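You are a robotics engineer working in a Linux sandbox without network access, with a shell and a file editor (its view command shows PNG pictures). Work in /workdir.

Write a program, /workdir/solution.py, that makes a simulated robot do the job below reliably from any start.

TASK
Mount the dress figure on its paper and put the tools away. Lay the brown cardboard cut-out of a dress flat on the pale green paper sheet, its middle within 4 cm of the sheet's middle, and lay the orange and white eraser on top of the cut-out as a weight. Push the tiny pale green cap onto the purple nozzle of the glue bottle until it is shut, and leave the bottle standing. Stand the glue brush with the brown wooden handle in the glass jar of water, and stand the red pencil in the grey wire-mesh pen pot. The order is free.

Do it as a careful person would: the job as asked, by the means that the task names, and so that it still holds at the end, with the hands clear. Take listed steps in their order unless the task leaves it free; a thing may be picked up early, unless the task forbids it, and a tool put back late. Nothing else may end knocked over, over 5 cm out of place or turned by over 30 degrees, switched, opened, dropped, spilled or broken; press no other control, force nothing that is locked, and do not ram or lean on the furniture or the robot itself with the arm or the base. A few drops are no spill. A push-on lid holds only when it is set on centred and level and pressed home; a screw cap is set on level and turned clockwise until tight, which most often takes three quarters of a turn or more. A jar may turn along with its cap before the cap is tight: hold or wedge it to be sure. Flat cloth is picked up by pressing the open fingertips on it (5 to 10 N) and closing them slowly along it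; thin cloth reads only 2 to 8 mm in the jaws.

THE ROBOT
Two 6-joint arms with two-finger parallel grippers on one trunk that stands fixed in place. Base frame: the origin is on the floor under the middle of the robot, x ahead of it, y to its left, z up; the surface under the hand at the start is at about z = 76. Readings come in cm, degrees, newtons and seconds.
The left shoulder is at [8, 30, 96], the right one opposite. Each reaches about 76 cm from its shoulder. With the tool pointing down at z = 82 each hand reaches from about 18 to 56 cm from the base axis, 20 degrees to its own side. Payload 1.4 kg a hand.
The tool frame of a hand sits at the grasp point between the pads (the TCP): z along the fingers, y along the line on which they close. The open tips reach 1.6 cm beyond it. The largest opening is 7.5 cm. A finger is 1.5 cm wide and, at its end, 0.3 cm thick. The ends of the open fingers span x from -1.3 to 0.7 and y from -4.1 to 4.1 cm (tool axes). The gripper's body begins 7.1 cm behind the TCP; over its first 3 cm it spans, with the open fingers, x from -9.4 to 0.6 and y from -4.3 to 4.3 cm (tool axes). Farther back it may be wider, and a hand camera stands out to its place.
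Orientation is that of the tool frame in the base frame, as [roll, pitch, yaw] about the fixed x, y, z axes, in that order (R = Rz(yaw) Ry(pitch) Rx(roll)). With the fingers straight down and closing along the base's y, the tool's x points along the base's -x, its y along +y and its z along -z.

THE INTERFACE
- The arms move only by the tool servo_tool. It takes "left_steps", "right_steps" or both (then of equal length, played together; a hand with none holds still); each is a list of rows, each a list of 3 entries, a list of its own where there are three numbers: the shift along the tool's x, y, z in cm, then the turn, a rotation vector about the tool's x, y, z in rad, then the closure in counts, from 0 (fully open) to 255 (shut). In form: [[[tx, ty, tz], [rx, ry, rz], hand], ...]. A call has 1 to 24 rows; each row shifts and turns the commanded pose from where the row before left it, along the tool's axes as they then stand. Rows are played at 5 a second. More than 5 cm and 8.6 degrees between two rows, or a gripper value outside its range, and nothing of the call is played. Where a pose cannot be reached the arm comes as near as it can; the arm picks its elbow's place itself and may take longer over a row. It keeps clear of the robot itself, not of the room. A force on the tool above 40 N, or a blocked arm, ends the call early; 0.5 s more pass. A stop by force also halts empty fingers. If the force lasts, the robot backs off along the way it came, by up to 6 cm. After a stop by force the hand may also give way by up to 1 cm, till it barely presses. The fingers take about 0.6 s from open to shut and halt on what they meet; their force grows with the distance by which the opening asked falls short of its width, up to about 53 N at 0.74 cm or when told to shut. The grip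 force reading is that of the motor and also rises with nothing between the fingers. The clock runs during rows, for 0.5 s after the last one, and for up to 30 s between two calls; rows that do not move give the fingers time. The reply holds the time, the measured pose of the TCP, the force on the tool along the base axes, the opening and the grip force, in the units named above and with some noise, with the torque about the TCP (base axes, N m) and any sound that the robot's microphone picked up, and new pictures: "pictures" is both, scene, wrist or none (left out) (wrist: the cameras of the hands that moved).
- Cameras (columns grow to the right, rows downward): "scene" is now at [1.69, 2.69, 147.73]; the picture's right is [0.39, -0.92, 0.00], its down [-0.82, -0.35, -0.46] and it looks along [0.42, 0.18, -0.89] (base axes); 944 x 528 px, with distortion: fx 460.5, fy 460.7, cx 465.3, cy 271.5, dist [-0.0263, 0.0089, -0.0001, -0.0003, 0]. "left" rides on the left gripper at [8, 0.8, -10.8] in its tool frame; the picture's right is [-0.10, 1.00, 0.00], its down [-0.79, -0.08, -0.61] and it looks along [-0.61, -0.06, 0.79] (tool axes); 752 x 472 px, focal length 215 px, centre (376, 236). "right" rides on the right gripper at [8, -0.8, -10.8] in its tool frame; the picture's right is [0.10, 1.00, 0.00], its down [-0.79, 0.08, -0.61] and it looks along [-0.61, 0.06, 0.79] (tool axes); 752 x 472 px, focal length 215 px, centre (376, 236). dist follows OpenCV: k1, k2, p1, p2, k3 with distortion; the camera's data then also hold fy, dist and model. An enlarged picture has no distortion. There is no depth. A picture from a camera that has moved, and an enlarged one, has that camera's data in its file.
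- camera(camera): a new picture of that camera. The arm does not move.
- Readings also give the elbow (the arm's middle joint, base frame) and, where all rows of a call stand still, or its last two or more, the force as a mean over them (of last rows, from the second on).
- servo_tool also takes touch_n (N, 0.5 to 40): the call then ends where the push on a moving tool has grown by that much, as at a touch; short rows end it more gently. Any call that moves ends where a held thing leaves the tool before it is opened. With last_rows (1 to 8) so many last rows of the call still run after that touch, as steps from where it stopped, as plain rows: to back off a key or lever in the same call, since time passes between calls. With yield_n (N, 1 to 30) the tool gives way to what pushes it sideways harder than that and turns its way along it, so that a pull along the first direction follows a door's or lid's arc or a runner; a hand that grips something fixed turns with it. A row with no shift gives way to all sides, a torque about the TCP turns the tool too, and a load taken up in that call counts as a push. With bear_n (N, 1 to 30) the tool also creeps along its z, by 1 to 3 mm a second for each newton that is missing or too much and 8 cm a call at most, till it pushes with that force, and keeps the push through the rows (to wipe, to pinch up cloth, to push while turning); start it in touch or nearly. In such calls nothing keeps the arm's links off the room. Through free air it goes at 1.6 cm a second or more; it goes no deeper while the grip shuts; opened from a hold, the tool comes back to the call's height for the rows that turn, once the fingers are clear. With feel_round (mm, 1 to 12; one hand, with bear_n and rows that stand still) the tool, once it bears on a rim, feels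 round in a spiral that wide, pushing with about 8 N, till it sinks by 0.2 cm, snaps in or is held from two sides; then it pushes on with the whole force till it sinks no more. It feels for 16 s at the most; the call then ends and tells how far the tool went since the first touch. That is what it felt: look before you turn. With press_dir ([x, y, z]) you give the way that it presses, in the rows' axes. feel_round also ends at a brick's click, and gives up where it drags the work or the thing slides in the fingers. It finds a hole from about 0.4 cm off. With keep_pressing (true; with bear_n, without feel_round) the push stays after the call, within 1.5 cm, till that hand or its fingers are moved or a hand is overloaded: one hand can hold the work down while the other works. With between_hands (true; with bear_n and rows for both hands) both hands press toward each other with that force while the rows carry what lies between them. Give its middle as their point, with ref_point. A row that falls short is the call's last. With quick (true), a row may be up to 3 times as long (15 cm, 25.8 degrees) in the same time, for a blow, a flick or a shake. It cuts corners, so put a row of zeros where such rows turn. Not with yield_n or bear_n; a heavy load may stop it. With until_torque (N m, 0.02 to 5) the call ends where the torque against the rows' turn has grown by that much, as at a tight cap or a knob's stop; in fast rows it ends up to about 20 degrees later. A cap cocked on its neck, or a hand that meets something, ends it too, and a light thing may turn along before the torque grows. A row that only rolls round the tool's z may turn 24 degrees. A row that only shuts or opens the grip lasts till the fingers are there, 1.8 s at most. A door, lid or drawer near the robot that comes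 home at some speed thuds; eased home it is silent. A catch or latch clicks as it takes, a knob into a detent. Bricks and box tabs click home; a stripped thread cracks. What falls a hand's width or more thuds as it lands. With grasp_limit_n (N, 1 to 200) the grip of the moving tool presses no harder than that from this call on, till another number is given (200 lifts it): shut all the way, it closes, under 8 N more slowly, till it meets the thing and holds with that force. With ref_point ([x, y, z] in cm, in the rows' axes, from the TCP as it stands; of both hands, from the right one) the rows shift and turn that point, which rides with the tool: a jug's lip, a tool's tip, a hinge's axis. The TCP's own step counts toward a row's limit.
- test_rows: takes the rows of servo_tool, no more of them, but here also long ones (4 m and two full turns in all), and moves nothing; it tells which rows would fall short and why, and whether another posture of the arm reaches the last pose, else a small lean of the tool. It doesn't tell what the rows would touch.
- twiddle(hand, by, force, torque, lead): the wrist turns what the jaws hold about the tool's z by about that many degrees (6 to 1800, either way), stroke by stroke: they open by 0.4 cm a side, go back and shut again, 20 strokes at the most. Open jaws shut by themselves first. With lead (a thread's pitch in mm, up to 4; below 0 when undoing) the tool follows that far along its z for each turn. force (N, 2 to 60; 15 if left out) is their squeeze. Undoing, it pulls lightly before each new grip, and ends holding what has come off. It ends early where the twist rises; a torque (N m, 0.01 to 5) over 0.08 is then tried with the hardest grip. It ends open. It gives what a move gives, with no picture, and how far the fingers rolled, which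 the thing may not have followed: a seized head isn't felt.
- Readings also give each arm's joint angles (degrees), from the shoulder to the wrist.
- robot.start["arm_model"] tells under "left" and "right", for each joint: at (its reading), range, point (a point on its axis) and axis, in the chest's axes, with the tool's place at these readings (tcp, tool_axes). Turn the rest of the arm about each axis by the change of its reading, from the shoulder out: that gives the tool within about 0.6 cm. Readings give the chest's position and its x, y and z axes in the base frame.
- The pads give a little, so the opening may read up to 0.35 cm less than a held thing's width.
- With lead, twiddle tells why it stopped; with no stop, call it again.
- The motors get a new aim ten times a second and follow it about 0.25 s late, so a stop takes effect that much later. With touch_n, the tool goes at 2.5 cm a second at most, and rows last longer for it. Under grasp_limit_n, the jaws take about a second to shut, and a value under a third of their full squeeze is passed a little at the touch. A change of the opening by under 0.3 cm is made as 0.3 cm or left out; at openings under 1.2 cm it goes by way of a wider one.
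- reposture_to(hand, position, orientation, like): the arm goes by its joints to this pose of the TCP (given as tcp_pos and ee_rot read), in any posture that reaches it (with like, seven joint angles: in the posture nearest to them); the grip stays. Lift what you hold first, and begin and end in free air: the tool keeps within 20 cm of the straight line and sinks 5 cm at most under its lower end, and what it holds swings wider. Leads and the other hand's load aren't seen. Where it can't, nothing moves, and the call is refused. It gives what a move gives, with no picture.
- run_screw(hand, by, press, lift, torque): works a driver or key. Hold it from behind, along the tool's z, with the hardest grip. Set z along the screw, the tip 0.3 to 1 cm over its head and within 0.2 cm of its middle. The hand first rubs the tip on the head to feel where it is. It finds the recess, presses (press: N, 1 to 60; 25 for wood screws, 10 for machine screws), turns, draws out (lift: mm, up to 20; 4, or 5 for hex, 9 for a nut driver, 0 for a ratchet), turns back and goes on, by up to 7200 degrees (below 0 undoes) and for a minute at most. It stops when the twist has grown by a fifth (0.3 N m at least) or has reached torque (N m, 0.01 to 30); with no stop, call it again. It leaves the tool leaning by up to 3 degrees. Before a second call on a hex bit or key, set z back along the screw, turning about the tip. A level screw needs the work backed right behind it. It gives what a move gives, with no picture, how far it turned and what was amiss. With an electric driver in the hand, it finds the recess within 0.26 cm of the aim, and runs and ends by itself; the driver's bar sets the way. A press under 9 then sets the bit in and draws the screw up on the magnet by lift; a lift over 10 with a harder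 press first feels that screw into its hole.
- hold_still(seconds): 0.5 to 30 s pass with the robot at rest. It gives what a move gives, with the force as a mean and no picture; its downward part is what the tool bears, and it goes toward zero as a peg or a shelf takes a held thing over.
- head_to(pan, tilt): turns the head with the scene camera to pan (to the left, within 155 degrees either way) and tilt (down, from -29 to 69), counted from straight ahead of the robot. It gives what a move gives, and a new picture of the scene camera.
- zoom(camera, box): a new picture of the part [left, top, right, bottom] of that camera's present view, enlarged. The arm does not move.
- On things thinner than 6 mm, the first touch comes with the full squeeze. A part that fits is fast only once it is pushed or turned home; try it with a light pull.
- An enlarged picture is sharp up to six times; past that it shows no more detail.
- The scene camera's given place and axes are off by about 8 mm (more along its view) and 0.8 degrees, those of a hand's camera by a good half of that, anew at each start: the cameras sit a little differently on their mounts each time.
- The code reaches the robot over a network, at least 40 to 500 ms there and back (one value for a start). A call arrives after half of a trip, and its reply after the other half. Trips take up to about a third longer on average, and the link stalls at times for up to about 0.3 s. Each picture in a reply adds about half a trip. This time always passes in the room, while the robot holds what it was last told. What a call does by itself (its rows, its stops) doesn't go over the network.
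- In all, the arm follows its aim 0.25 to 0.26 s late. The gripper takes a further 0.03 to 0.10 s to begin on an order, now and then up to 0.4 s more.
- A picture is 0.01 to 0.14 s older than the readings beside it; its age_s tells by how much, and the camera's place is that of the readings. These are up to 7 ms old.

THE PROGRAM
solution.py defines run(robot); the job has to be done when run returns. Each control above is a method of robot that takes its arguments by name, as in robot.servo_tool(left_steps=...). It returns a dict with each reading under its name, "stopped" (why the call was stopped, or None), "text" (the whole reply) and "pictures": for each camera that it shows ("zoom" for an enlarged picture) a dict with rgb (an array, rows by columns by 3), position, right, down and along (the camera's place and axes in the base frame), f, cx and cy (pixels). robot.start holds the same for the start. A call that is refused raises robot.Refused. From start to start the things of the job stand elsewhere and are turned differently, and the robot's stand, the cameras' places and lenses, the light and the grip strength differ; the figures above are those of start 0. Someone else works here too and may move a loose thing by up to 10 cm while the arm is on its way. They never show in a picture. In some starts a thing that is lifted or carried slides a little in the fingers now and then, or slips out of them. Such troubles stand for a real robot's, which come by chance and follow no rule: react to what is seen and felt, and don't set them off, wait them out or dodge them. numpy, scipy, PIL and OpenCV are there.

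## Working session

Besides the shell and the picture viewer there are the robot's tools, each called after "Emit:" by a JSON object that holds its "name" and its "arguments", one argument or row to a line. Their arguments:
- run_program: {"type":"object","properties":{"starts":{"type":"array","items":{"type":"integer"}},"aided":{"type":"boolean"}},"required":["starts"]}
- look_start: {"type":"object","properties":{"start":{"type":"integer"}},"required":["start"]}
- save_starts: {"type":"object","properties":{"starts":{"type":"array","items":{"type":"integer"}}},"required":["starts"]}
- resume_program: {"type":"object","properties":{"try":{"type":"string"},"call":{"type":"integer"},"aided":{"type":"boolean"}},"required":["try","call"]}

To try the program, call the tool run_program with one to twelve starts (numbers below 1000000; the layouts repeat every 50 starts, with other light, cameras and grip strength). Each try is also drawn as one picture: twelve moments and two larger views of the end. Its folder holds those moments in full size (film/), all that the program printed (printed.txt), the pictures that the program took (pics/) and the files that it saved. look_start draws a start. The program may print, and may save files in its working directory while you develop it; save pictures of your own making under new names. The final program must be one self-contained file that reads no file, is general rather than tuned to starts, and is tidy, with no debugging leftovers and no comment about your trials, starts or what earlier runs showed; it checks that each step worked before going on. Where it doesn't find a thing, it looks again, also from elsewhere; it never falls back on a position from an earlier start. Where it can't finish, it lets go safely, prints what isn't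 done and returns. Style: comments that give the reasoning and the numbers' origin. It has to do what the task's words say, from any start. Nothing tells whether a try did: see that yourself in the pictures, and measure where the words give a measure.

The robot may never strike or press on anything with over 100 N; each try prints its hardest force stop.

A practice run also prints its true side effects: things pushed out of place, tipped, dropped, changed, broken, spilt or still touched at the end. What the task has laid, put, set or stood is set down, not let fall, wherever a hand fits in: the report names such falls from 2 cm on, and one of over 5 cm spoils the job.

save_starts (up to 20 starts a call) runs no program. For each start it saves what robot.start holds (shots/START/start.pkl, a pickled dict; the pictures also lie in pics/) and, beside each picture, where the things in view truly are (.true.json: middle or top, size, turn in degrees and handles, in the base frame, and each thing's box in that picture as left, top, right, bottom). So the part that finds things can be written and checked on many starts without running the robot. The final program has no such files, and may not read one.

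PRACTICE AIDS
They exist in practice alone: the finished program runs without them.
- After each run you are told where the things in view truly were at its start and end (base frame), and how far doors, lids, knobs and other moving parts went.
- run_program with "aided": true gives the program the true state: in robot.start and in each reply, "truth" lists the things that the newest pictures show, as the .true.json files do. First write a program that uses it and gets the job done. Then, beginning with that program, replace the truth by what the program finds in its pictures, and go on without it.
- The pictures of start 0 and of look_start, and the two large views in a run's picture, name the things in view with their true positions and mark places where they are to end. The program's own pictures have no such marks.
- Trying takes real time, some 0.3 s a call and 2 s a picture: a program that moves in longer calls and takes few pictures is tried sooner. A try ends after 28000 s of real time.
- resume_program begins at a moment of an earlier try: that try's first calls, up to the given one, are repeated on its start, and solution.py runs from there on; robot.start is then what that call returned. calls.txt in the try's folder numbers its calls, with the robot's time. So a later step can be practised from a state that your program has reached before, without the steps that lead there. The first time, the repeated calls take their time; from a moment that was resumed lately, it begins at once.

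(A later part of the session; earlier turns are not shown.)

```bash
cd /workdir; cat dev/parts/40_scout.py dev/parts/30_motion.py dev/rec.py dev/tail.py
```

```text
# ---------------------------------------------------------------- keeping track of the things

def best_fit(shape, views, guesses, last):
    """Fits each guess (p, R, moves) to the three views that show it best.

    All views vote for the winner; a near tie goes to the one that lies like the `last` attitude.
    Returns its scores, with a loose and with a close outline, and its pose.
    """
    def scores(p, R):
        return np.array([shape.score(view, p, R, shape.step)[0] for view in views])

    def clearest(p, R):
        return [views[k] for k in np.argsort(-scores(p, R))[:3]]

    fits = [(*shape.refine(clearest(p, R), p, R, moves, [shape.step]), moves) for p, R, moves in guesses]
    alike = [0 if last is None else abs(R[:, 0] @ last[:, 0]) for _, R, _ in fits]
    p, R, moves = fits[np.argmax([scores(p, R).sum() for p, R, _ in fits] + 0.05 * np.array(alike))]
    clear, loose = clearest(p, R), np.sort(scores(p, R))[-3:].mean()
    p, R = shape.refine(clear, p, R, moves, [shape.step / 2, shape.step / 4])
    return loose, np.mean([shape.score(view, p, R, shape.step / 2) for view in clear]), p, R


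def leanings(stick, views):
    """Guesses for a stick in its vessel: one end on the bottom, the shaft within the rim."""
    shape, (_, depth, radius) = stick.shape, stick.vessel.shape.bulk[0]
    inner = radius - 0.8
    yaw, back, side, out = grid(YAWS, np.array([-0.5, 0.1, 0.5, 1]) * inner, [-1.5, 0, 1.5], [0, inner / 2, inner])
    foot = apply(turn(2, yaw), np.column_stack([-back, side, np.full(len(yaw), 0.5)]))
    down = unit(foot - out[:, None] * heading(yaw) - depth * UP)
    across = unit(np.cross(UP, down))
    p, R = stick.vessel.p + foot - shape.bulk[0][1] * down, np.stack([down, across, np.cross(down, across)], -1)
    scores = sum(shape.score(view, p, R, shape.step) for view in views)
    return [(p[k], R[k], np.diag([0.3, 0.3, 0, 0.03, 0.03, 0])[[0, 1, 3, 4]]) for k in np.argsort(-scores)[:3]]


class Scout:
    """Looks for the things, and looks again before and after they are handled."""

    # Postures of the right arm, in degrees; the left one mirrors them. Those of the sweep show
    # the table from many sides and turn each joint widely, which the calibration needs.
    RAISED, PARKED = rad([0, 24, 78, 76, 0, 0]), rad([-75, 18, 81, 81, 0, 0])
    SWEEP = rad([[35, 5, 100, 62, 40, 30], [-15, 8, 108, 80, -35, 50], [32, -5, 112, 64, 20, -85],
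                 [5, 25, 85, 25, -30, -40], [-5, 50, 30, 80, 5, -70]])
    AREA = np.array([40.0, 0.0]), 62.0      # a circle round all that the arms reach
    DIM = 0.55                              # with more obscurity, half of a held stick is hidden
    MOVED = 13.0                            # a loose thing may be moved by 10 cm

    def __init__(self, rig, things):
        self.rig, self.things = rig, things
        self.scene, self.sweeps = None, 0

    def posture(self, arm, q):
        return q * ([-1, 1, 1, 1, -1, -1] if arm.side == "left" else 1) + arm.offset

    def park(self):
        """Swings the empty arms out to their sides, clear of each other and of the head's view."""
        for arm in self.rig.arms:
            q = self.posture(arm, self.PARKED)
            if np.abs(arm.q - q).max() > rad(5):
                arm.travel(Space(arm, self.things, arm.width), q)
            if not arm.anchored:
                arm.anchor()

    def sweep(self):
        """Pictures from both hands, taken from farther out each time; it ends with the arms parked."""
        rig, views = self.rig, []

        def go(q):
            rig.send({arm: arm.commands(self.posture(arm, q), 1.0) for arm in rig.arms}, rest=1)

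        # Later sweeps keep higher, as a stick may stand in its vessel by then.
        outward = rad([-12 * (self.sweeps % 3), -6 * min(self.sweeps, 1), 0, 0, 0, 0])
        self.sweeps += 1
        go(self.RAISED)
        for q in self.SWEEP:
            go(q + outward)
            views += [rig.look(arm) for arm in rig.arms]
        go(self.PARKED)
        return views

    def peek(self, arm, point):
        """A picture from low down that shows 10 cm in under the robot's plate, round a point."""
        space = Space(arm, self.things, arm.width)
        q = np.random.default_rng(0).uniform(arm.chain.low, arm.chain.high, (200000, 6))
        p, R = arm.chain.pose(q)
        eye = p + apply(R, arm.mount[0])
        sight = apply(inverse(R @ arm.mount[1]), unit(point - eye))
        under = (PLATE_LEVELS[0] - TABLE) * (eye[:, 0] - EDGE) / np.maximum(eye[:, 2] - PLATE_LEVELS[0], 1)
        good = (under > 10) & (sight[:, 2] > 0.8) & (sight[:, 1] < -0.25)      # the fingers fill the lower half
        q, distance = q[good], norm(point - eye[good])
        cost = np.where(space.gaps(q)[1] > TABLE + 10, distance + 10 * space.strain(q), np.inf)
        if not np.isfinite(cost).any():
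            return []
        arm.travel(space, q[cost.argmin()])
        view = self.rig.look(arm)
        self.park()
        return [view]

    def calibrate(self):
        """Fits arms and cameras to each other, and returns the pictures that it took for that."""
        rig, views = self.rig, []
        for _ in range(3):
            views += self.sweep()
            picture = rig.robot.head_to(pan=0, tilt=58)["pictures"]["scene"]
            scene = rig.view(picture)
            rig.calibration.set_reference(scene, camera_pose(picture))
            rig.calibration.fit(views)
            if min(rig.calibration.support(arm) for arm in rig.arms) >= 30:     # twice the unknowns of an arm
                self.scene = scene
                return views
        raise Trouble("the cameras' pictures do not agree")

    def review(self):
        """Brings all poses up to date: by the head where that will do, else with the hands' cameras too."""
        views = self.calibrate() if self.scene is None else []
        self.park()
        if not views:
            self.scene = self.rig.look()
        for thing in self.things:
            if thing.p is not None and thing.score(self.scene) < thing.shown - 0.12:
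                # From one side, a stick that leans looks like one that lies.
                if not self.spot(thing, [self.scene], [] if thing.vessel else [self.scene], thing.p, self.MOVED):
                    thing.p = None
        for _ in range(2):
            lost = [thing for thing in self.things if thing.p is None and not thing.fast]
            if lost:
                views = [self.scene] + (views or self.sweep())
                for thing in lost:
                    any(self.spot(thing, views, sources, *self.AREA) for sources in (views[:1], views[1:]))
                for thing in lost:
                    if thing.name == "sheet" and thing.p is not None and thing.p[0] < EDGE + 5:
                        low = [view for arm in self.rig.arms for view in self.peek(arm, thing.p)]
                        self.spot(thing, views + low, views[:1] + low, thing.p, self.MOVED)
                views = []
        for thing in self.things:
            if thing.p is not None:
                thing.shown = thing.score(self.scene)

    def guesses(self, thing, shape, views, sources, middle, radius):
        """Likely poses: the last one, or those in its vessel, and what the sources show where nothing else stands."""
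        standing = [other for other in self.things if other is not thing and other.standing]
        found = [(p, R, shape.slides) for view in sources for p, R in shape.search(view, middle, radius)
                 if shape.flat or all(norm(p - other.p) > other.shape.reach for other in standing)]
        if thing.vessel:
            return found + (leanings(thing, views) if thing.vessel.p is not None else [])
        return found + ([(thing.p, thing.R, shape.slides)] if thing.p is not None and shape is thing.shape else [])

    def spot(self, thing, views, *search):
        """Takes over the best fit that is a clear sighting; less will do where the thing is expected."""
        fits = []
        for shape in thing.shapes:
            guesses = self.guesses(thing, shape, views, *search)
            if guesses:
                loose, close, p, R = best_fit(shape, views, guesses, thing.R)
                expected = abs(R[2, 0]) > 0.7 if thing.vessel else thing.p is not None and norm(p - thing.p) < 1.2
                # Over the robot's plate the head sees the table only from 2.5 cm beyond its edge.
                bare = np.mean((p + shape.edges[0].points @ R.T)[:, 0] > EDGE + 2.5)
                share = max(bare, 0.75) if not expected else 0.8 if thing.vessel else 0.65 * max(bare, 0.4)
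                if loose >= share * shape.sure:
                    if shape.symmetry == np.pi and thing.R is not None and R[:, 0] @ thing.R[:, 0] < 0:
                        R = R @ turn(2, np.pi)      # it looks the same, and a planned hold stays good
                    # One picture hardly tells an upright cap from a fallen one, so the last shape has a lead.
                    fits.append((close + 0.05 * (shape is thing.shape), shape, p, R))
        if fits:
            _, thing.shape, thing.p, thing.R = max(fits, key=lambda fit: fit[0])
        return bool(fits)

    def past(self, arm, view):
        """A picture of the head's without the part that the arm covers now."""
        centres, radii = Space(arm, [], arm.width).spheres(arm.q)
        return view.veiled(centres, radii + 1.0)

    def make_way(self, space, near, blindness):
        """Takes the arm to a clear, high posture close to `near`, where `blindness` of the postures is least."""
        q = near + np.random.default_rng(0).normal(0, rad([35, 20, 25, 20, 30, 15]), (2000, 6))
        q = q[np.isfinite(space.strain(q)) & (space.chain.pose(q)[0][:, 0] > 2 * EDGE)]     # clear of the other arm
        low = ramp(space.gaps(q)[1], Space.FLOOR, Space.FLOOR - 5)
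        cost = 8 * blindness(q) + space.strain(q) + 8 * low + 2 * norm(q - near)
        space.arm.travel(space, q[cost.argmin()], 0.7)

    def refind(self, thing, space):
        """Moves the arm out of the way and looks round a thing's last place with the head; tells if it is seen."""
        around = thing.p + np.vstack([reach * heading(YAWS) for reach in (2, 10)])
        self.make_way(space, space.arm.q, lambda q: space.hidden(q, around))
        self.scene, thing.shown = self.past(space.arm, self.rig.look()), np.inf
        return self.spot(thing, [self.scene], [self.scene], thing.p, self.MOVED)

    def remains(self, thing, arm):
        """How much of the outline that the head saw of a thing it sees still; NaN if the arm hides too much."""
        before, now = (thing.score(self.past(arm, view)) for view in (self.scene, self.rig.look()))
        return now / before if before > 0.15 else np.nan

    def measure(self, thing, arm):
        """With the hand above a thing: measures it anew, or at least makes sure that it has stayed.

        A hand's camera sees too little of the sheet, and takes shadows for glass or mesh.
        """
        if thing.shape.edges[0].colour not in ("sheet", "grey"):
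            view, before, small = self.rig.look(arm), thing.p, thing.shape.reach < 3
            if small:
                view = self.rig.zoom(view, thing.p + thing.shape.cores[0], 4)
            if self.spot(thing, [view], [view] if small else [], before, 2.5):
                # A glancing view tells the distance badly, as a slight error in height makes a large one there.
                sight = unit(thing.p + thing.shape.cores[0] - view.p)
                level = unit(sight * [1, 1, 0])
                thing.p = thing.p + level * ((before - thing.p) @ level) * ramp(np.arccos(-sight[2]), rad(55), rad(70))
                thing.shown = thing.score(self.scene)
                return True
        return self.remains(thing, arm) > 0.7

    def slid(self, thing, arm, hold):
        """The new hold if a stick has pivoted between the pads or slid along itself, else None.

        The hand's camera lies in the plane of both motions, so the head has to help.
        """
        if not thing.shape.stick or Space(arm, [], arm.width).obscurity(arm.q, hold) > self.DIM:
            return None
        views = self.rig.look(arm), self.past(arm, self.rig.look())
        pivot, shift = grid(rad(np.arange(-45, 46, 1.5)), np.arange(-4, 4.1, 0.5))
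        axis, pads = hold.R[:, 0], 0.8 * UP
        holds = Poses(pads + apply(turn(1, pivot), hold.p - pads + np.outer(shift, axis)), turn(1, pivot) @ hold.R)
        p, R = arm.pose
        scores = sum(thing.shape.score(view, p + apply(R, holds.p), R @ holds.R, 0.4) for view in views)
        near = norm(holds.p + 9 * holds.R[..., 0] - hold.p - 9 * axis) < 1.0
        return holds[scores.argmax()] if scores.max() > scores[near].max() + 0.12 else None

    def room(self):
        """A function that tells how far points are from anything but bare table, in the head's last picture."""
        x, y = np.meshgrid(np.arange(0, 100, 0.5), np.arange(-80, 80, 0.5))
        bare = sample(self.scene.colour("bare"), self.scene.project(np.stack([x, y, 0 * x + TABLE], -1))) > 0.5
        distance = np.float32(0.5 * ndimage.distance_transform_edt(bare))
        return lambda points: sample(distance, 2 * (points[..., :2] + [0, 80]))


# ---------------------------------------------------------------- moving the arms

class Arm:
    """One arm. `motors` are its readings; `q` and `pose` are corrected by the calibration.

    Each joint acts as a spring toward its command, against dry friction. So a command is put
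    ahead by the joint's play in the direction of travel, and further ahead to make a force.
    """

    PLAY = rad([0.2, 0.65, 0.4, 0.3, 0.35, 0.3])            # measured by reversing each joint
    STICKY = [(1, rad(0.7)), (0, rad(0.35)), (2, rad(0.5))]     # joints, and the least moves that they follow
    STIFFNESS = np.array([8e3, 8e3, 8e3, 1e3, 1e3, 1e3])    # N cm per radian, measured by pressing on the table
    FULL = 7.5                                              # the largest opening

    def __init__(self, rig, side):
        start = rig.robot.start
        self.rig, self.side = rig, side
        self.nominal = Chain(start, side)                           # as the robot reckons
        self.chain, self.offset = Chain(start, side), np.zeros(6)   # as calibrated
        self.motors = self.command = self.nominal.read(start, side)
        p, R = self.nominal.pose(self.motors)
        eye, axes = camera_pose(start["pictures"][side])
        self.mount = R.T @ (eye - p), R.T @ axes
        self.closure, self.anchored = 0, False

    @property
    def q(self):
        return self.motors + self.offset

    @property
    def pose(self):
        return self.chain.pose(self.q)

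    @property
    def width(self):
        return self.rig.reply[self.side + "_width"]

    def commands(self, path, pace):
        """One command for each row along the joint waypoints, eased in and out.

        At pace 1 a row is 4 cm or 7 degrees (the limits are 5 cm and 8.6 degrees).
        """
        path = np.vstack([self.motors, np.reshape(path, (-1, 6)) - self.offset])
        dense = np.vstack([path[:1]] + [np.linspace(a, b, 13)[1:] for a, b in zip(path, path[1:])])
        p, R = self.chain.pose(dense)
        turns = np.maximum(norm(rotvec(inverse(R[:-1]) @ R[1:])), np.abs(np.diff(dense, axis=0)).max(1))
        length = np.r_[0, np.cumsum(np.maximum(norm(np.diff(p, axis=0)) / 4, turns / rad(7)) / pace + 1e-9)]
        shares = np.r_[0.45, np.ones(int(length[-1] + 0.2)), 0.6, 0.25]
        marks = np.r_[0, np.cumsum(shares)] / shares.sum() * length[-1]
        aims = np.column_stack([np.interp(marks, length, joint) for joint in dense.T])
        commands, lead = [], np.zeros(6)        # a joint that is to stand still is left slack, so that it cannot jerk
        for before, aim in zip(aims, aims[1:]):
            pull = np.clip(np.abs(aim - before) / rad(0.05), 0, 1)
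            lead = lead + pull * (self.PLAY * np.sign(aim - before) - lead)
            commands.append(aim + lead)
        return commands

    def rows(self, commands):
        """The rows that lead through the commands; a step too long for one row is split."""
        chain = [self.command]
        for command in commands:
            (a, b), (A, B) = self.chain.pose(np.array([chain[-1], command]))
            count = 1 + int(max(norm(b - a) / 4.8, norm(rotvec(A.T @ B)) / rad(8.3)))
            chain += list(np.linspace(chain[-1], command, count + 1)[1:])
        p, R = self.chain.pose(np.array(chain))
        shifts, turns = apply(inverse(R[:-1]), np.diff(p, axis=0)), rotvec(inverse(R[:-1]) @ R[1:])
        return [[shift.tolist(), turned.tolist(), self.closure] for shift, turned in zip(shifts, turns)]

    def anchor(self):
        """Gives the command as a whole pose: rows are relative, and each stop sets it anew, by a little."""
        p, R = self.nominal.pose(self.command)
        self.rig.call(self.rig.robot.reposture_to, hand=self.side, position=p.tolist(),
                      orientation=Rotation.from_matrix(R).as_euler("xyz", degrees=True).tolist(),
                      like=list(self.rig.reply[self.side + "_joint angles"]))
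        self.anchored = True

    def travel(self, space, q, pace=1.0):
        self.rig.send({self: self.commands(space.route(self.q, q), pace)}, rest=1)

    def reach(self, p, R):
        q = self.chain.solve(p, R)
        if not np.isfinite(q).all():
            raise Trouble("the arm cannot reach along its way")
        return q

    def slide(self, goal, R=None, pace=0.4):
        """Moves the TCP in a straight line, at the attitude R or else the present one."""
        p, now = self.pose
        line = np.linspace(p, goal, 2 + int(norm(goal - p) / 1.5))[1:]
        self.rig.send({self: self.commands(self.reach(line, now if R is None else R), pace)})

    def inch(self, goal, R=None, pace=0.3):
        """A short, exact move. A heavy joint that would move too little to break free is left alone,
        and the lighter ones make up for it, which turns the tool by a degree or two.
        """
        q, free = self.reach(goal, self.pose[1] if R is None else R), np.array([1, 1, 1, 1, 1, 0])
        for joint, least in self.STICKY:
            if abs(q[joint] - self.q[joint]) < least:
                q[joint], free[joint] = self.q[joint], 0
                J = self.chain.jacobian(q)[:3] * free
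                q += J.T @ np.linalg.solve(J @ J.T + 25 * np.eye(3), goal - self.chain.pose(q)[0])
        self.rig.send({self: self.commands(q, pace)})

    def settle(self, goal, across, upward):
        """Trims what friction leaves of the TCP's error, till it is within the two tolerances."""
        for _ in range(4):
            miss = goal - self.pose[0]
            if abs(miss[2]) > upward:
                self.inch(goal)
            elif norm(miss[:2]) > across:
                self.inch(goal - miss[2] * UP)

    def lead(self, force):
        """How far each joint's command must be ahead for the tool to push with a force."""
        return force @ self.chain.jacobian(self.q)[:3] / self.STIFFNESS

    def bear(self, force):
        """Makes the hand, where it is, bear down with this force."""
        self.rig.send({self: list(np.linspace(self.command, self.motors + self.lead(-force * UP), 5)[1:])})

    def touch_down(self, goal, R, beyond=1.6):
        """Lowers to `goal` and on by up to `beyond` till the hand meets something, and bears on that with 4 N.

        A step is what 2 N bend the arm by, but no less than friction leaves; lagging by one is a touch.
        """
        step = np.clip(self.chain.jacobian(self.q)[2] @ self.lead(2 * UP), 0.3, 0.4)
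        for depth in np.arange(step, beyond + step / 2, step):
            self.slide(goal - depth * UP, R, 0.12)
            if self.pose[0][2] > goal[2] - depth + 0.9 * step:
                return self.bear(4)

    def lift_off(self):
        """Rises from a touch to 0.5 to 2 mm above it. Friction swallows such small moves, so the aim creeps on.

        The joints are left leaning downward on their friction, so that nothing wedges the hand further up.
        """
        (p, R), aim = self.pose, 0.08
        for _ in range(8):
            rise = self.pose[0][2] - p[2]
            if not 0.05 < rise < 0.2:
                self.slide(p + aim * UP, R, 0.1)
                aim += 0.04 * np.sign(0.12 - rise)
        self.bear(1)

    def push(self, q, force):
        """Presses straight down with `force` from the posture q, or till the robot stops it, then lets up."""
        with contextlib.suppress(Trouble):
            self.rig.send({self: list(np.linspace(self.command, q - self.offset + self.lead(-force * UP), 9)[1:])}, rest=2)
        self.bear(0)

    def open(self, width, rows=1):
        """Sets the opening, over several rows where the fingers are to part gently."""
        for step in np.linspace(self.width, width, rows + 1)[1:]:
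            self.closure = int(255 * np.clip(1 - step / self.FULL, 0, 1))
            self.rig.send({self: [self.command]})

    def shut(self, squeeze):
        self.closure = 255
        self.rig.send({self: [self.command]}, rest=3, grasp_limit_n=squeeze)


class Rig:
    """The robot with its calibration: plays commands and takes pictures."""

    def __init__(self, robot):
        self.robot, self.reply, self.heard = robot, robot.start, []
        self.arms = [Arm(self, "left"), Arm(self, "right")]
        self.eye = np.array(robot.start["pictures"]["scene"]["position"])
        self.calibration = Calibration(self.arms)

    def note(self, reply):
        self.reply = reply
        self.heard.append(reply.get("heard") or "")
        for arm in self.arms:
            arm.motors = arm.nominal.read(reply, arm.side)

    def call(self, move, **arguments):
        """Makes a move and notes its readings; a move that is refused or cut short is trouble."""
        try:
            self.note(move(**arguments))
        except self.robot.Refused as refusal:
            raise Trouble(refusal) from None
        if self.reply["stopped"] or "out of reach" in self.reply["text"]:
            for arm in self.arms:       # the robot has put its commands back to where the arms are
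                arm.command, arm.anchored = arm.motors, False
            raise Trouble(self.reply["stopped"] or "a pose was out of reach")

    def send(self, commands, rest=0, **options):
        """Plays each arm's commands, all arms together, then `rest` still rows."""
        rows = {arm: arm.rows(own) for arm, own in commands.items()}
        count = max(map(len, rows.values())) + rest
        for arm, own in rows.items():
            own += [[[0, 0, 0], [0, 0, 0], arm.closure]] * (count - len(own))
        for part in np.array_split(np.arange(count), -(-count // 24)):
            steps = {arm.side + "_steps": own[part[0]:part[-1] + 1] for arm, own in rows.items()}
            self.call(self.robot.servo_tool, **steps, **options)
        for arm, own in commands.items():
            arm.command = own[-1]

    def view(self, picture, arm=None, white=None):
        if arm:
            return View(picture, lambda view: self.calibration.hand_camera_pose(arm, view.motors + view.sag), arm, white)
        given = camera_pose(picture)
        return View(picture, lambda view: self.calibration.scene_pose(given), white=white)

    def look(self, arm=None):
        """A picture from an arm's hand, or else from the head."""
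        camera = arm.side if arm else "scene"
        return self.view(self.robot.camera(camera=camera)["pictures"][camera], arm)

    def zoom(self, view, point, radius):
        """An enlargement that shows `radius` round a point; the camera must not have moved since `view`."""
        half = np.clip(view.f[0] * radius / norm(point - view.p), view.size[1] / 12, view.size[1] / 2)
        half = half * view.size / view.size[1]
        middle = np.clip(view.project(point), half, view.size - half)
        reply = self.robot.zoom(camera=view.arm.side if view.arm else "scene",
                                box=np.rint(np.r_[middle - half, middle + half]).astype(int).tolist())
        return self.view(reply["pictures"]["zoom"], view.arm, view.white)
import pickle
class Rec:
    def __init__(s,r): s.r=r;s.start=r.start;s.log=[('start',{},r.start)];s.Refused=r.Refused
    def __getattr__(s,n):
        def f(**k):
            o=getattr(s.r,n)(**k);s.log.append((n,k,o));return o
        return f

import time,builtins,traceback
NAME={'sheet':'green paper sheet','cut-out':'cardboard dress cut-out','eraser':'eraser','pencil':'pencil','brush':'glue brush','cap':'glue bottle cap','bottle':'glue bottle','jar':'brush water jar','pot':'pen pot'}
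_dbg=open('debug.txt','w');_rob=[]
def dbg(*a): builtins.print(len(_rob[0].log)-1,*a,file=_dbg,flush=True)
def print(*a):
    dbg(*a);builtins.print(str(a[0])[:110])
def _true(name):
    for n,k,x in _rob[0].log[::-1]:
        for t in x.get('truth',[]):
            if t['name']==NAME.get(name): return t['centre'],t.get('yaw'),t.get('tilt')
def _wrap(owner,name,after):
    f=getattr(owner,name) if owner else globals()[name]
    def g(*a,**k):
        r=f(*a,**k)
        try: after(r,*a)
        except Exception as e: dbg('dbgerr',name,e)
        return r
    setattr(owner,name,g) if owner else globals().__setitem__(name,g)
_last=[0]
_wrap(None,'best_fit',lambda r,*a:_last.append(f'{r[0]:.2f}/{r[1]:.2f} {r[2]}'))
def _spot(r,s,t,v,*a):
    dbg('   spot',t.name+'*'*(t.shape is not t.shapes[0]),'hand' if len(v)==1 and v[0].arm else len(v),r,*_last[1:],_true(t.name));del _last[1:]
_wrap(Scout,'spot',_spot)
_wrap(Scout,'remains',lambda r,s,t,arm:dbg('   remains',t.name,round(float(r),2)))
_wrap(Scout,'slid',lambda r,s,t,arm,h:r and dbg('  SLID',t.name,r.p-h.p,np.degrees(rotvec(r.R@h.R.T)),_true(t.name)))
for _c in (CapBottle,StandIn): _wrap(_c,'set_down',lambda r,s,arm,tool:r or dbg('  NOT DOWN',s.thing.name,arm.pose[0]-tool.p))
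_wrap(Scout,'measure',lambda r,s,t,arm:dbg('  measure',t.name,r))
_wrap(Step,'plan',lambda r,s,a:dbg(' plan',type(s).__name__,s.thing.name,round(float(r[0]),1),r[1] and r[1].side))
_wrap(None,'plan_rake',lambda r,s,*a:dbg(' drag',s.thing.name,round(float(r[0]),1),r[1] and r[1].side,r[1] and np.diff(tool_at(s.thing.pose,r[2]).p[[0,-1]],axis=0)))
_wrap(Arm,'lift_off',lambda r,s:dbg('  lift_off',s.pose[0]))
_wrap(Scout,'make_way',lambda r,s,sp,*a:dbg('  make_way',sp.arm.pose[0]))
def _held(tag):
    def f(r,job,step,*a):
        _,arm,hold=job.held;p,R=arm.pose
        dbg(tag,step.thing.name,arm.side[0],f'tilt{np.degrees(np.arccos(-R[2,2])):.0f} w{arm.width}','bel',p+R@hold.p,'true',_true(step.thing.name),'tgt',step.target and (step.target.p,_true(step.target.name)))
    return f
_wrap(Job,'pick',_held('lifted'));_wrap(Job,'bring',_held('over'))
def run(robot):
    np.set_printoptions(suppress=True,precision=2,linewidth=200)
    robot=Rec(robot);_rob.append(robot)
    try: Job(robot).do()
    except Exception: builtins.print(traceback.format_exc()[-600:]);dbg(traceback.format_exc())
    finally: pickle.dump(robot.log,open('log.pkl','wb'))
```

```bash
cd /workdir; cat dev/parts/10_kin.py dev/parts/20_calib.py
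```

```text
"""Mounts the dress figure on its paper and puts the tools away.

The arms' readings are off by several degrees, so the program first fits arms and cameras to each
other. It then finds each thing by its coloured outline, and for each step chooses the arm and the
hold that suit both the grasp and the release. A thing that cannot be taken to its place in one go
is first raked nearer or set aside. The hand's camera measures a thing again just before the grasp,
the grip and the place are checked before the jaws open, and the head looks the table over after
each step; what it finds undone is done again.
"""

import contextlib
import copy
import itertools

import cv2
import numpy as np
from scipy import ndimage
from scipy.sparse.csgraph import dijkstra
from scipy.spatial.transform import Rotation

# Lengths are in cm, angles in radians unless a name or a comment says degrees.
TABLE = 76.0
EDGE, PLATE_LEVELS = 15.3, (80.0, 86.0)     # the plate that bears the arms juts over the table: its front and its faces
UP = np.array([0.0, 0.0, 1.0])
DOWN = np.diag([-1.0, 1.0, -1.0])       # the tool's axes with the fingers straight down
rad = np.radians


class Trouble(Exception):
    """A step did not work out; the job may look again and retry."""


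# ---------------------------------------------------------------- geometry

def norm(v):
    return np.linalg.norm(v, axis=-1)


def unit(v):
    return np.asarray(v) / np.maximum(norm(v), 1e-9)[..., None]


def wrap(angle):
    return (angle + np.pi) % (2 * np.pi) - np.pi


def turn(axis, angle):
    """Rotation matrices about x, y or z (axis 0, 1, 2), one for each angle."""
    angle = np.asarray(angle, float)
    i, j = (axis + 1) % 3, (axis + 2) % 3
    R = np.zeros(angle.shape + (3, 3))
    R[..., axis, axis] = 1
    R[..., i, i] = R[..., j, j] = np.cos(angle)
    R[..., j, i] = np.sin(angle)
    R[..., i, j] = -np.sin(angle)
    return R


def rot(vector):
    return Rotation.from_rotvec(vector).as_matrix()


def rotvec(R):
    return Rotation.from_matrix(R).as_rotvec()


def ramp(x, zero, one):
    return (np.clip(x, min(zero, one), max(zero, one)) - zero) / (one - zero)


def apply(R, v):
    """R @ v for stacks of matrices and of vectors."""
    return (R @ np.asarray(v, float)[..., None])[..., 0]


def inverse(R):
    return np.swapaxes(R, -1, -2)


def heading(yaw):
    return np.stack([np.cos(yaw), np.sin(yaw), np.zeros_like(yaw)], -1)


def grid(*axes):
    """All combinations of the values on the axes, as one flat array for each axis."""
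    return [a.ravel() for a in np.meshgrid(*[np.asarray(a, float) for a in axes], indexing="ij")]


def covered(rays, ways, radii):
    """Which unit rays from an eye meet any of the spheres; `ways` lead from the eye to their centres."""
    return np.any(rays @ inverse(ways) > np.sqrt(np.maximum(norm(ways) ** 2 - radii**2, 0))[..., None, :], -1)


class Poses:
    """One pose or a stack of them, with a cost for each."""

    def __init__(self, p, R, cost=0.0):
        self.p, self.R = np.asarray(p, float), np.asarray(R, float)
        self.cost = cost + np.zeros(self.p.shape[:-1])

    def __getitem__(self, k):
        return Poses(self.p[k], self.R[k], self.cost[k])


class Chain:
    """Closed-form kinematics of one arm, with the sizes of robot.start["arm_model"].

    The joints are counted alike for both arms: azimuth, shoulder, elbow, wrist pitch,
    wrist swing (0 is straight) and roll. Within the joints' ranges a pose has one solution.
    """

    USED = [0, 1, 3, 4, 5, 6]           # the readings hold a seventh joint that is fixed

    def __init__(self, start, side):
        model = start["arm_model"][side]
        mirror = 1.0 if side == "left" else -1.0
        self.sign = np.array([-mirror, 1, 1, 1, -mirror, -mirror])
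        limits = self.joints(np.transpose(model["range"]))
        self.low, self.high = limits.min(0), limits.max(0)
        at = self.joints(model["at"])
        base, shoulder, elbow, wrist, swing, _ = (np.array(model["point"])[self.USED]
                                                  + start["chest position"])
        self.base = np.array([base[0], base[1], shoulder[2]])
        self.lead = norm(shoulder - self.base)
        self.upper, self.fore = norm(elbow - shoulder), norm(wrist - elbow)
        self.bend = np.arccos((wrist - elbow)[2] / self.fore) - at[1] - at[2]
        link = apply(turn(2, at[0]) @ turn(1, at[1:4].sum()), UP)
        self.link = (swing - wrist) @ link
        tcp = np.array(model["tcp"]) + start["chest position"]
        self.tool = np.array(model["tool_axes"]) @ (tcp - wrist - self.link * link) * [1, 0, 1]

    def joints(self, readings):
        return rad(np.asarray(readings, float)[..., self.USED] - [0, 0, 0, 0, 90, 0]) * self.sign

    def skeleton(self, q):
        """Shoulder, elbow, wrist and the hand's pivot; the axes of the wrist link and the tool."""
        q = np.asarray(q, float)
        plane = turn(2, q[..., 0])
        shoulder = self.base + self.lead * plane[..., 0]
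        elbow = shoulder + self.upper * (plane @ turn(1, q[..., 1]))[..., 2]
        wrist = elbow + self.fore * (plane @ turn(1, q[..., 1] + q[..., 2] + self.bend))[..., 2]
        link = plane @ turn(1, q[..., 1:4].sum(-1))
        pivot = wrist + self.link * link[..., 2]
        return shoulder, elbow, wrist, pivot, link, link @ turn(0, q[..., 4]) @ turn(2, q[..., 5])

    def pose(self, q):
        *_, pivot, _, R = self.skeleton(q)
        return pivot + R @ self.tool, R

    def solve(self, p, R):
        """The joints for a pose; out of reach, the elbow's angle is NaN."""
        pivot = p - R @ self.tool - self.base
        azimuth = np.arctan2(pivot[..., 1], pivot[..., 0])
        M = turn(2, -azimuth) @ R
        swing = np.arcsin(np.clip(-M[..., 1, 2], -1, 1))
        pitch = np.arctan2(M[..., 0, 2], M[..., 2, 2]) % (2 * np.pi)
        roll = np.arctan2(M[..., 1, 0], M[..., 1, 1])
        out = norm(pivot[..., :2]) - self.lead - self.link * np.sin(pitch)
        up = pivot[..., 2] - self.link * np.cos(pitch)
        cosine = (out**2 + up**2 - self.upper**2 - self.fore**2) / (2 * self.upper * self.fore)
        fold = np.arccos(np.where(np.abs(cosine) <= 1, cosine, np.nan))
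        shoulder = np.arctan2(out, up) - np.arctan2(self.fore * np.sin(fold),
                                                    self.upper + self.fore * np.cos(fold))
        elbow = fold - self.bend
        return np.stack([azimuth, shoulder, elbow, pitch - shoulder - elbow, swing, roll], -1)

    def jacobian(self, q):
        """Shift and turn of the tool (6 rows) for each joint (6 columns)."""
        p, R = self.pose(q)
        ps, Rs = self.pose(q + 1e-4 * np.eye(6))
        return np.hstack([ps - p, rotvec(Rs @ R.T)]).T / 1e-4

    def read(self, reply, side):
        """The motors' angles. Joints are read to 0.1 degrees only; the TCP's 0.1 mm sharpens them."""
        q = self.joints(reply[side + "_joint angles"])
        miss = np.array(reply[side + "_tcp_pos"]) - self.pose(q)[0]
        J = self.jacobian(q)[:3]
        return q + J.T @ np.linalg.solve(J @ J.T + 100 * np.eye(3), miss)


# ---------------------------------------------------------------- pictures and calibration

def log_colours(rgb):
    """Three log levels for each pixel: lightness, green against red and blue, and red against blue."""
    red, green, blue = np.moveaxis(np.log(blur(rgb.astype(np.float32), 0.7) + 8), -1, 0)
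    return np.stack([(red + green + blue) / 3, green - (red + blue) / 2, red - blue], -1)


def table_white(rgb, levels):
    """The white table's levels: it is the least green of what is bright, as the sheet is nearly as bright."""
    peak = rgb[::5, ::5].max(-1)
    bright = levels[::5, ::5][peak <= max(249, peak.min())]
    bright = bright[bright[:, 0] >= np.percentile(bright[:, 0], 65)]
    return np.median(bright[bright[:, 1] <= np.median(bright[:, 1])], 0)


# How much a pixel is of a colour, from its levels less the table's. Shadows change the lightness only.
COLOURS = {
    # Where a black hand may hide the sheet there is no telling, or its rim would pass for the sheet's.
    "sheet": lambda light, green, warm: np.where(
        light > -1.05, ramp(green, 0.01, 0.13) * ramp(np.abs(warm + 0.13), 0.33, 0.18), np.nan),
    "mint": lambda light, green, warm: ramp(green, 0.005, 0.09) * ramp(warm, 0.3, 0.15) * ramp(light, -1.6, -1.2),
    "label": lambda light, green, warm: ramp(green, 0.04, 0.15) * ramp(light, -0.5, -0.9) * ramp(warm, 0.2, 0.05),
    # The blurred rim of a yellow thing is brown too, so nothing both warm and green may be near.
    "brown": lambda light, green, warm: (
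        ramp(warm, 0.08, 0.45) * ramp(warm, 1.1, 0.8) * ramp(np.abs(green - 0.04), 0.2, 0.1)
        * ramp(cv2.dilate(np.minimum(green, warm / 3), np.ones((7, 7))), 0.2, 0.14)),
    # Glare pales orange to salmon, which is as warm as cardboard but less green.
    "orange": lambda light, green, warm: ramp(green, -0.22, -0.1) * np.maximum(
        ramp(warm, 0.45, 1.2), ramp(warm, 0.1, 0.4) * ramp(green, 0.0, -0.04)),
    "red": lambda light, green, warm: ramp(green, -0.03, -0.28) * ramp(warm, 0.1, 0.4),
    "purple": lambda light, green, warm: ramp(green, -0.02, -0.17) * ramp(warm, 0.3, 0.1) * ramp(light, -0.3, -0.8),
    "grey": lambda light, green, warm: (ramp(light, 0.3, -1.1) * ramp(light, -2.0, -1.5)
                                        * ramp(np.hypot(2 * green, warm), 0.4, 0.22)),
    "bare": lambda light, green, warm: ((np.hypot(2 * green, warm) < 0.17) & (light > -0.8)
                                        & (blur(np.abs(light - blur(light, 3.0)), 1.5) < 0.04)),
}


class View:
    """A picture without distortion. `place` gives the camera's pose as now calibrated."""

    def __init__(self, picture, place, arm=None, white=None):
        self.rgb, self.place, self.arm = picture["rgb"], place, arm
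        if arm:
            self.motors, self.sag = arm.motors, np.zeros(6)
        self.f = np.array([picture["f"], picture.get("fy", picture["f"])], float)
        self.c = np.array([picture["cx"], picture["cy"]], float)
        self.size = np.array(self.rgb.shape[1::-1])
        if np.any(picture.get("dist", 0)):
            K = np.array([[self.f[0], 0, self.c[0]], [0, self.f[1], self.c[1]], [0, 0, 1]])
            self.rgb = cv2.undistort(self.rgb, K, np.array(picture["dist"], float))
        self.levels, self.maps = log_colours(self.rgb), {}
        self.white = table_white(self.rgb, self.levels) if white is None else white
        self.update()

    def update(self):
        self.p, self.R = self.place(self)

    def image(self, local):
        """The pixels of points given in the camera's axes."""
        return local[..., :2] / np.maximum(local[..., 2:], 1e-3) * self.f + self.c

    def project(self, points):
        return self.image((np.asarray(points) - self.p) @ self.R)

    def local_rays(self, pixels):
        xy = (np.asarray(pixels, float) - self.c) / self.f
        return np.concatenate([xy, np.ones_like(xy[..., :1])], -1)

    def hit(self, pixels, z):
        """Where the pixels' rays meet the height z."""
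        rays = self.local_rays(pixels) @ self.R.T
        return self.p + rays * ((z - self.p[2]) / np.minimum(rays[..., 2], -1e-3))[..., None]

    def holds(self, pixels, margin=0):
        return np.all((pixels >= margin) & (pixels <= self.size - 1 - margin), -1)

    def pixels(self):
        return np.stack(np.meshgrid(np.arange(self.size[0]), np.arange(self.size[1])), -1)

    def colour(self, name):
        """A map of how much each pixel is of one of the COLOURS."""
        if name not in self.maps:
            self.maps[name] = COLOURS[name](*np.moveaxis(self.levels - self.white, -1, 0)).astype(np.float32)
            if name == "sheet":         # nor behind the robot's plate, which may shine as brightly as the table
                behind = [self.hit(self.pixels(), z)[..., 0] < EDGE + 0.5 for z in PLATE_LEVELS]
                self.maps[name][np.any(behind, 0)] = np.nan
        return self.maps[name]

    def veiled(self, centres, radii):
        """A copy that is blank wherever one of the spheres would be seen."""
        blank = covered(unit(self.local_rays(self.pixels()[2::4, 2::4]) @ self.R.T), centres - self.p, radii)
        other = copy.copy(self)
        other.levels, other.maps = self.levels.copy(), {}
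        other.levels[cv2.resize(np.uint8(blank), self.size.tolist()) > 0] = np.nan
        return other


def camera_pose(picture):
    u, _, vt = np.linalg.svd(np.column_stack([picture[k] for k in ("right", "down", "along")]))
    return np.array(picture["position"], float), u @ vt


def sample(image, pixels, border=0.0):
    """Bilinear samples of an image at an array of pixels of any shape."""
    flat = np.clip(pixels, -9999, 9999).reshape(-1, 2).astype(np.float32)
    padded = np.resize(flat, (-(-len(flat) // 1024), 1024, 2))      # remap limits a side's length
    out = cv2.remap(image, padded, None, cv2.INTER_LINEAR, borderValue=(border,) * 4)
    return out.reshape((-1,) + image.shape[2:])[:len(flat)].reshape(pixels.shape[:-1] + image.shape[2:])


def blur(image, sigma):
    return cv2.GaussianBlur(image, (0, 0), sigma)


def texture(rgb):
    """Band-passed log colour, which the cameras' gains and casts drop out of."""
    level = np.log(rgb.astype(np.float32) + 25)
    return blur(level, 1.0) - blur(level, 4.0)


def fingertip(view, due):
    """The pixel of a fingertip due near `due`: the top of the dark wedge that rises from below."""
    offsets = np.stack(np.meshgrid(np.arange(-16, 16, 0.25), np.arange(-14, 24, 0.25)), -1)
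    level = sample(view.rgb.mean(-1, dtype=np.float32), due + offsets)
    dark, light = np.percentile(level[-20:], 15), np.median(level[:30])
    labels, _ = ndimage.label(level < (dark + light) / 2)
    rows, columns = np.nonzero(labels == np.bincount(labels[-1], minlength=2)[1:].argmax() + 1)
    if light < 2 * dark or len(rows) == 0 or rows.min() == 0:
        return None
    top = rows < rows.min() + 6
    return due + offsets[rows.min(), 0] + [0.25 * columns[top].mean(), 0]


class Calibration:
    """Finds where the hands and cameras truly are.

    The hands lie several degrees from their readings: each joint has an offset and each arm's
    base a shift. Corners seen by the scene camera are found again in the hands' pictures, and one
    bundle adjustment fits these errors, the cameras' mounts and the corners' heights to them.
    The fingertips, which a hand's camera always sees, tie its mount to the hand.
    """

    # x holds the scene camera's shift and turn, then for each arm six joint offsets, the base's shift
    # and the camera's shift and turn. Their spreads follow the errors that the interface states.
    SPREAD = np.r_[[0.7, 0.7, 1.2], rad([0.5] * 3),
                   np.tile(np.r_[rad([0.8, 0.6, 1, 2.5, 2.5, 2.5]), 0.7, 0.4, 0.4, [0.6] * 3, rad([0.3] * 3)], 2)]
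    SAG = rad(0.17)                     # backlash and bending: each picture's own error in each joint
    PATCH = 11                          # half the side of a matched patch, in pixels
    TIPS = np.array([[0.57, -3.93, 1.6], [0.57, 3.93, 1.6]])    # the open fingers' ends, tool axes

    def __init__(self, arms):
        self.arms, self.x = arms, np.zeros(len(self.SPREAD))
        self.sightings, self.tips = [], []

    def first(self, arm):
        return 6 + 15 * self.arms.index(arm)

    def share(self, arm, x=None):
        return (self.x if x is None else x)[self.first(arm):][:15]

    def scene_pose(self, given, x=None):
        x = self.x if x is None else x
        return given[0] + given[1] @ x[:3], given[1] @ rot(x[3:6])

    def mount(self, arm, x=None):
        share = self.share(arm, x)
        return arm.mount[0] + share[9:12], arm.mount[1] @ rot(share[12:])

    def hand_camera_pose(self, arm, motors, x=None):
        share = self.share(arm, x)
        p, R = arm.nominal.pose(motors + share[:6])
        shift, axes = self.mount(arm, x)
        return p + share[6:9] + R @ shift, R @ axes

    def set_reference(self, view, given):
        """Picks the landmarks: strong corners in the part of the table that the arms reach."""
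        self.reference, self.given = view, given
        tex = texture(view.rgb)
        strength = sum(cv2.cornerMinEigenVal(tex[..., k], 5) for k in range(3))
        ground = view.hit(view.pixels(), TABLE)
        strength *= (ground[..., 0] > 20) & (norm(ground[..., :2]) < 105) & view.holds(view.pixels(), 12)
        peaks = np.argwhere((strength == cv2.dilate(strength, np.ones((9, 9)))) & (strength > 2e-4))
        self.corners = peaks[np.argsort(-strength[tuple(peaks.T)])][:300, ::-1].astype(float)
        self.heights = np.full(len(self.corners), 0.1)

    def landmarks(self, x, heights):
        p, R = self.scene_pose(self.given, x)
        rays = self.reference.local_rays(self.corners) @ R.T
        return p + rays * ((TABLE + heights - p[2]) / rays[:, 2])[:, None]

    def match(self, view, reach):
        """Finds the landmarks in a hand's picture, within `reach` pixels of where they are due."""
        expected = texture(sample(self.reference.rgb, self.reference.project(view.hit(view.pixels(), TABLE))))
        seen, r = texture(view.rgb), self.PATCH
        flat = self.reference.hit(self.corners, TABLE)
        sources, due = view.project(flat), view.project(self.landmarks(self.x, self.heights))
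        # Past 3.5 camera heights the table is seen too flatly; the gripper fills the lower middle.
        usable = (view.holds(sources, r + 1) & view.holds(due, r + 2)
                  & (norm(flat - view.p) < 3.5 * (view.p[2] - TABLE))
                  & ~((due[:, 1] > view.c[1] - 20) & (np.abs(due[:, 0] - view.c[0]) < 180)))
        ids, pixels = [], []
        for i in np.flatnonzero(usable):
            u, v = np.rint(sources[i]).astype(int)
            left, top = np.maximum(np.rint(due[i]).astype(int) - r - reach, 0)
            window = seen[top:top + 2 * (r + reach) + 1, left:left + 2 * (r + reach) + 1]
            fit = cv2.matchTemplate(window, expected[v - r:v + r + 1, u - r:u + r + 1], cv2.TM_CCOEFF_NORMED)
            _, best, _, (a, b) = cv2.minMaxLoc(fit)
            if best > 0.65 and 0 < a < fit.shape[1] - 1 and 0 < b < fit.shape[0] - 1:
                before, after = fit[[b, b - 1], [a - 1, a]], fit[[b, b + 1], [a + 1, a]]
                fraction = 0.5 * (before - after) / (before + after - 2 * best - 1e-9)
                ids.append(i)
                pixels.append(fraction + [left + a + r, top + b + r] + sources[i] - [u, v])
        return np.array(ids, int), np.reshape(pixels, (-1, 2))

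    def agreeing(self, view, ids, pixels):
        """Keeps the matches that one turn of the camera, of under 12 degrees, explains."""
        due = unit(self.landmarks(self.x, self.heights)[ids] - view.p)
        seen = unit(view.local_rays(pixels) @ view.R.T)
        best = np.zeros(len(ids), bool)
        for pair in np.random.default_rng(0).integers(max(len(ids), 1), size=(150 * (len(ids) > 5), 2)):
            if due[pair[0]] @ due[pair[1]] < 0.99:
                guess = Rotation.align_vectors(due[pair], seen[pair])[0]
                close = norm(guess.apply(seen) - due) < 0.03
                if guess.magnitude() < rad(12) and close.sum() > best.sum():
                    best = close
        return ids[best], pixels[best]

    def find_tips(self, views):
        """Notes each fingertip's pixel, as the median over pictures with different backgrounds."""
        self.tips = []
        for arm, tip in itertools.product(self.arms, self.TIPS):
            own = [view for view in views if view.arm is arm]
            due = own[0].image((tip - arm.mount[0]) @ arm.mount[1])
            found = [pixel for pixel in (fingertip(view, due) for view in own) if pixel is not None]
            if found:
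                self.tips.append((own[0], tip, np.median(found, 0)))

    def fit(self, views):
        """A wide search for the landmarks, then two narrow ones as the estimate settles."""
        self.find_tips(views)
        for reach, slack in ((40, 6.0), (10, 2.0), (4, 0.8)):
            self.sightings = []
            for view in views:
                found = self.match(view, reach)
                self.sightings.append((view, *(self.agreeing(view, *found) if reach > 10 else found)))
            self.adjust(slack)
        for arm in self.arms:
            arm.offset, arm.chain.base = self.share(arm)[:6], arm.nominal.base + self.share(arm)[6:9]

    def misses(self, x, heights):
        """Pixel errors of all sightings of landmarks, then of the fingertips."""
        landmarks, out = self.landmarks(x, heights), []
        for view, ids, pixels in self.sightings:
            p, R = self.hand_camera_pose(view.arm, view.motors + view.sag, x)
            out.append(view.image((landmarks[ids] - p) @ R) - pixels)
        for view, tip, pixel in self.tips:
            shift, axes = self.mount(view.arm, x)
            out.append(view.image((tip - shift) @ axes) - pixel)
        return np.vstack(out)

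    def adjust(self, slack, rounds=7):
        """Gauss-Newton with Cauchy weights, so that moved, tall or mismatched corners drop out."""
        views, ids, _ = zip(*self.sightings)
        ends = np.cumsum([0] + [len(own) for own in ids])
        n, m = len(self.x), len(self.heights)
        for _ in range(rounds):
            miss = self.misses(self.x, self.heights)
            J = np.zeros((len(miss), 2, n + m + 6 * len(views)))
            for k, step in enumerate(np.diag(self.SPREAD * 1e-3)):
                J[..., k] = (self.misses(self.x + step, self.heights) - miss) / step[k]
            rise = (self.misses(self.x, self.heights + 1e-3) - miss) / 1e-3
            J[np.arange(ends[-1]), :, n + np.concatenate(ids)] = rise[:ends[-1]]
            for k, view in enumerate(views):
                own = J[ends[k]:ends[k + 1]]
                own[..., n + m + 6 * k:][..., :6] = own[..., self.first(view.arm):][..., :6]
            weight = 1 / (slack**2 + norm(miss) ** 2)
            weight[ends[-1]:] = 6.0
            # Most corners lie on the table or on thin things; a few stand well above it.
            over = self.heights - 0.1
            prior = np.r_[self.SPREAD**-2, 1 / (0.3**2 + 2 * over**2), np.full(6 * len(views), self.SAG**-2)]
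            values = np.concatenate([self.x, over] + [view.sag for view in views])
            J, weight = J.reshape(-1, J.shape[2]), np.repeat(weight, 2)
            step = np.linalg.solve(J.T @ (J * weight[:, None]) + np.diag(prior),
                                   J.T @ (weight * miss.ravel()) + prior * values)
            self.x, self.heights = self.x - step[:n], self.heights - step[n:n + m]
            for view, change in zip(views, step[n + m:].reshape(-1, 6)):
                view.sag = view.sag - change
        for view in (self.reference, *views):
            view.update()

    def support(self, arm):
        """How many sightings by this hand's camera the fit meets within 1.5 pixels."""
        landmarks = self.landmarks(self.x, self.heights)
        return sum(int(np.sum(norm(view.project(landmarks[ids]) - pixels) < 1.5))
                   for view, ids, pixels in self.sightings if view.arm is arm)
```

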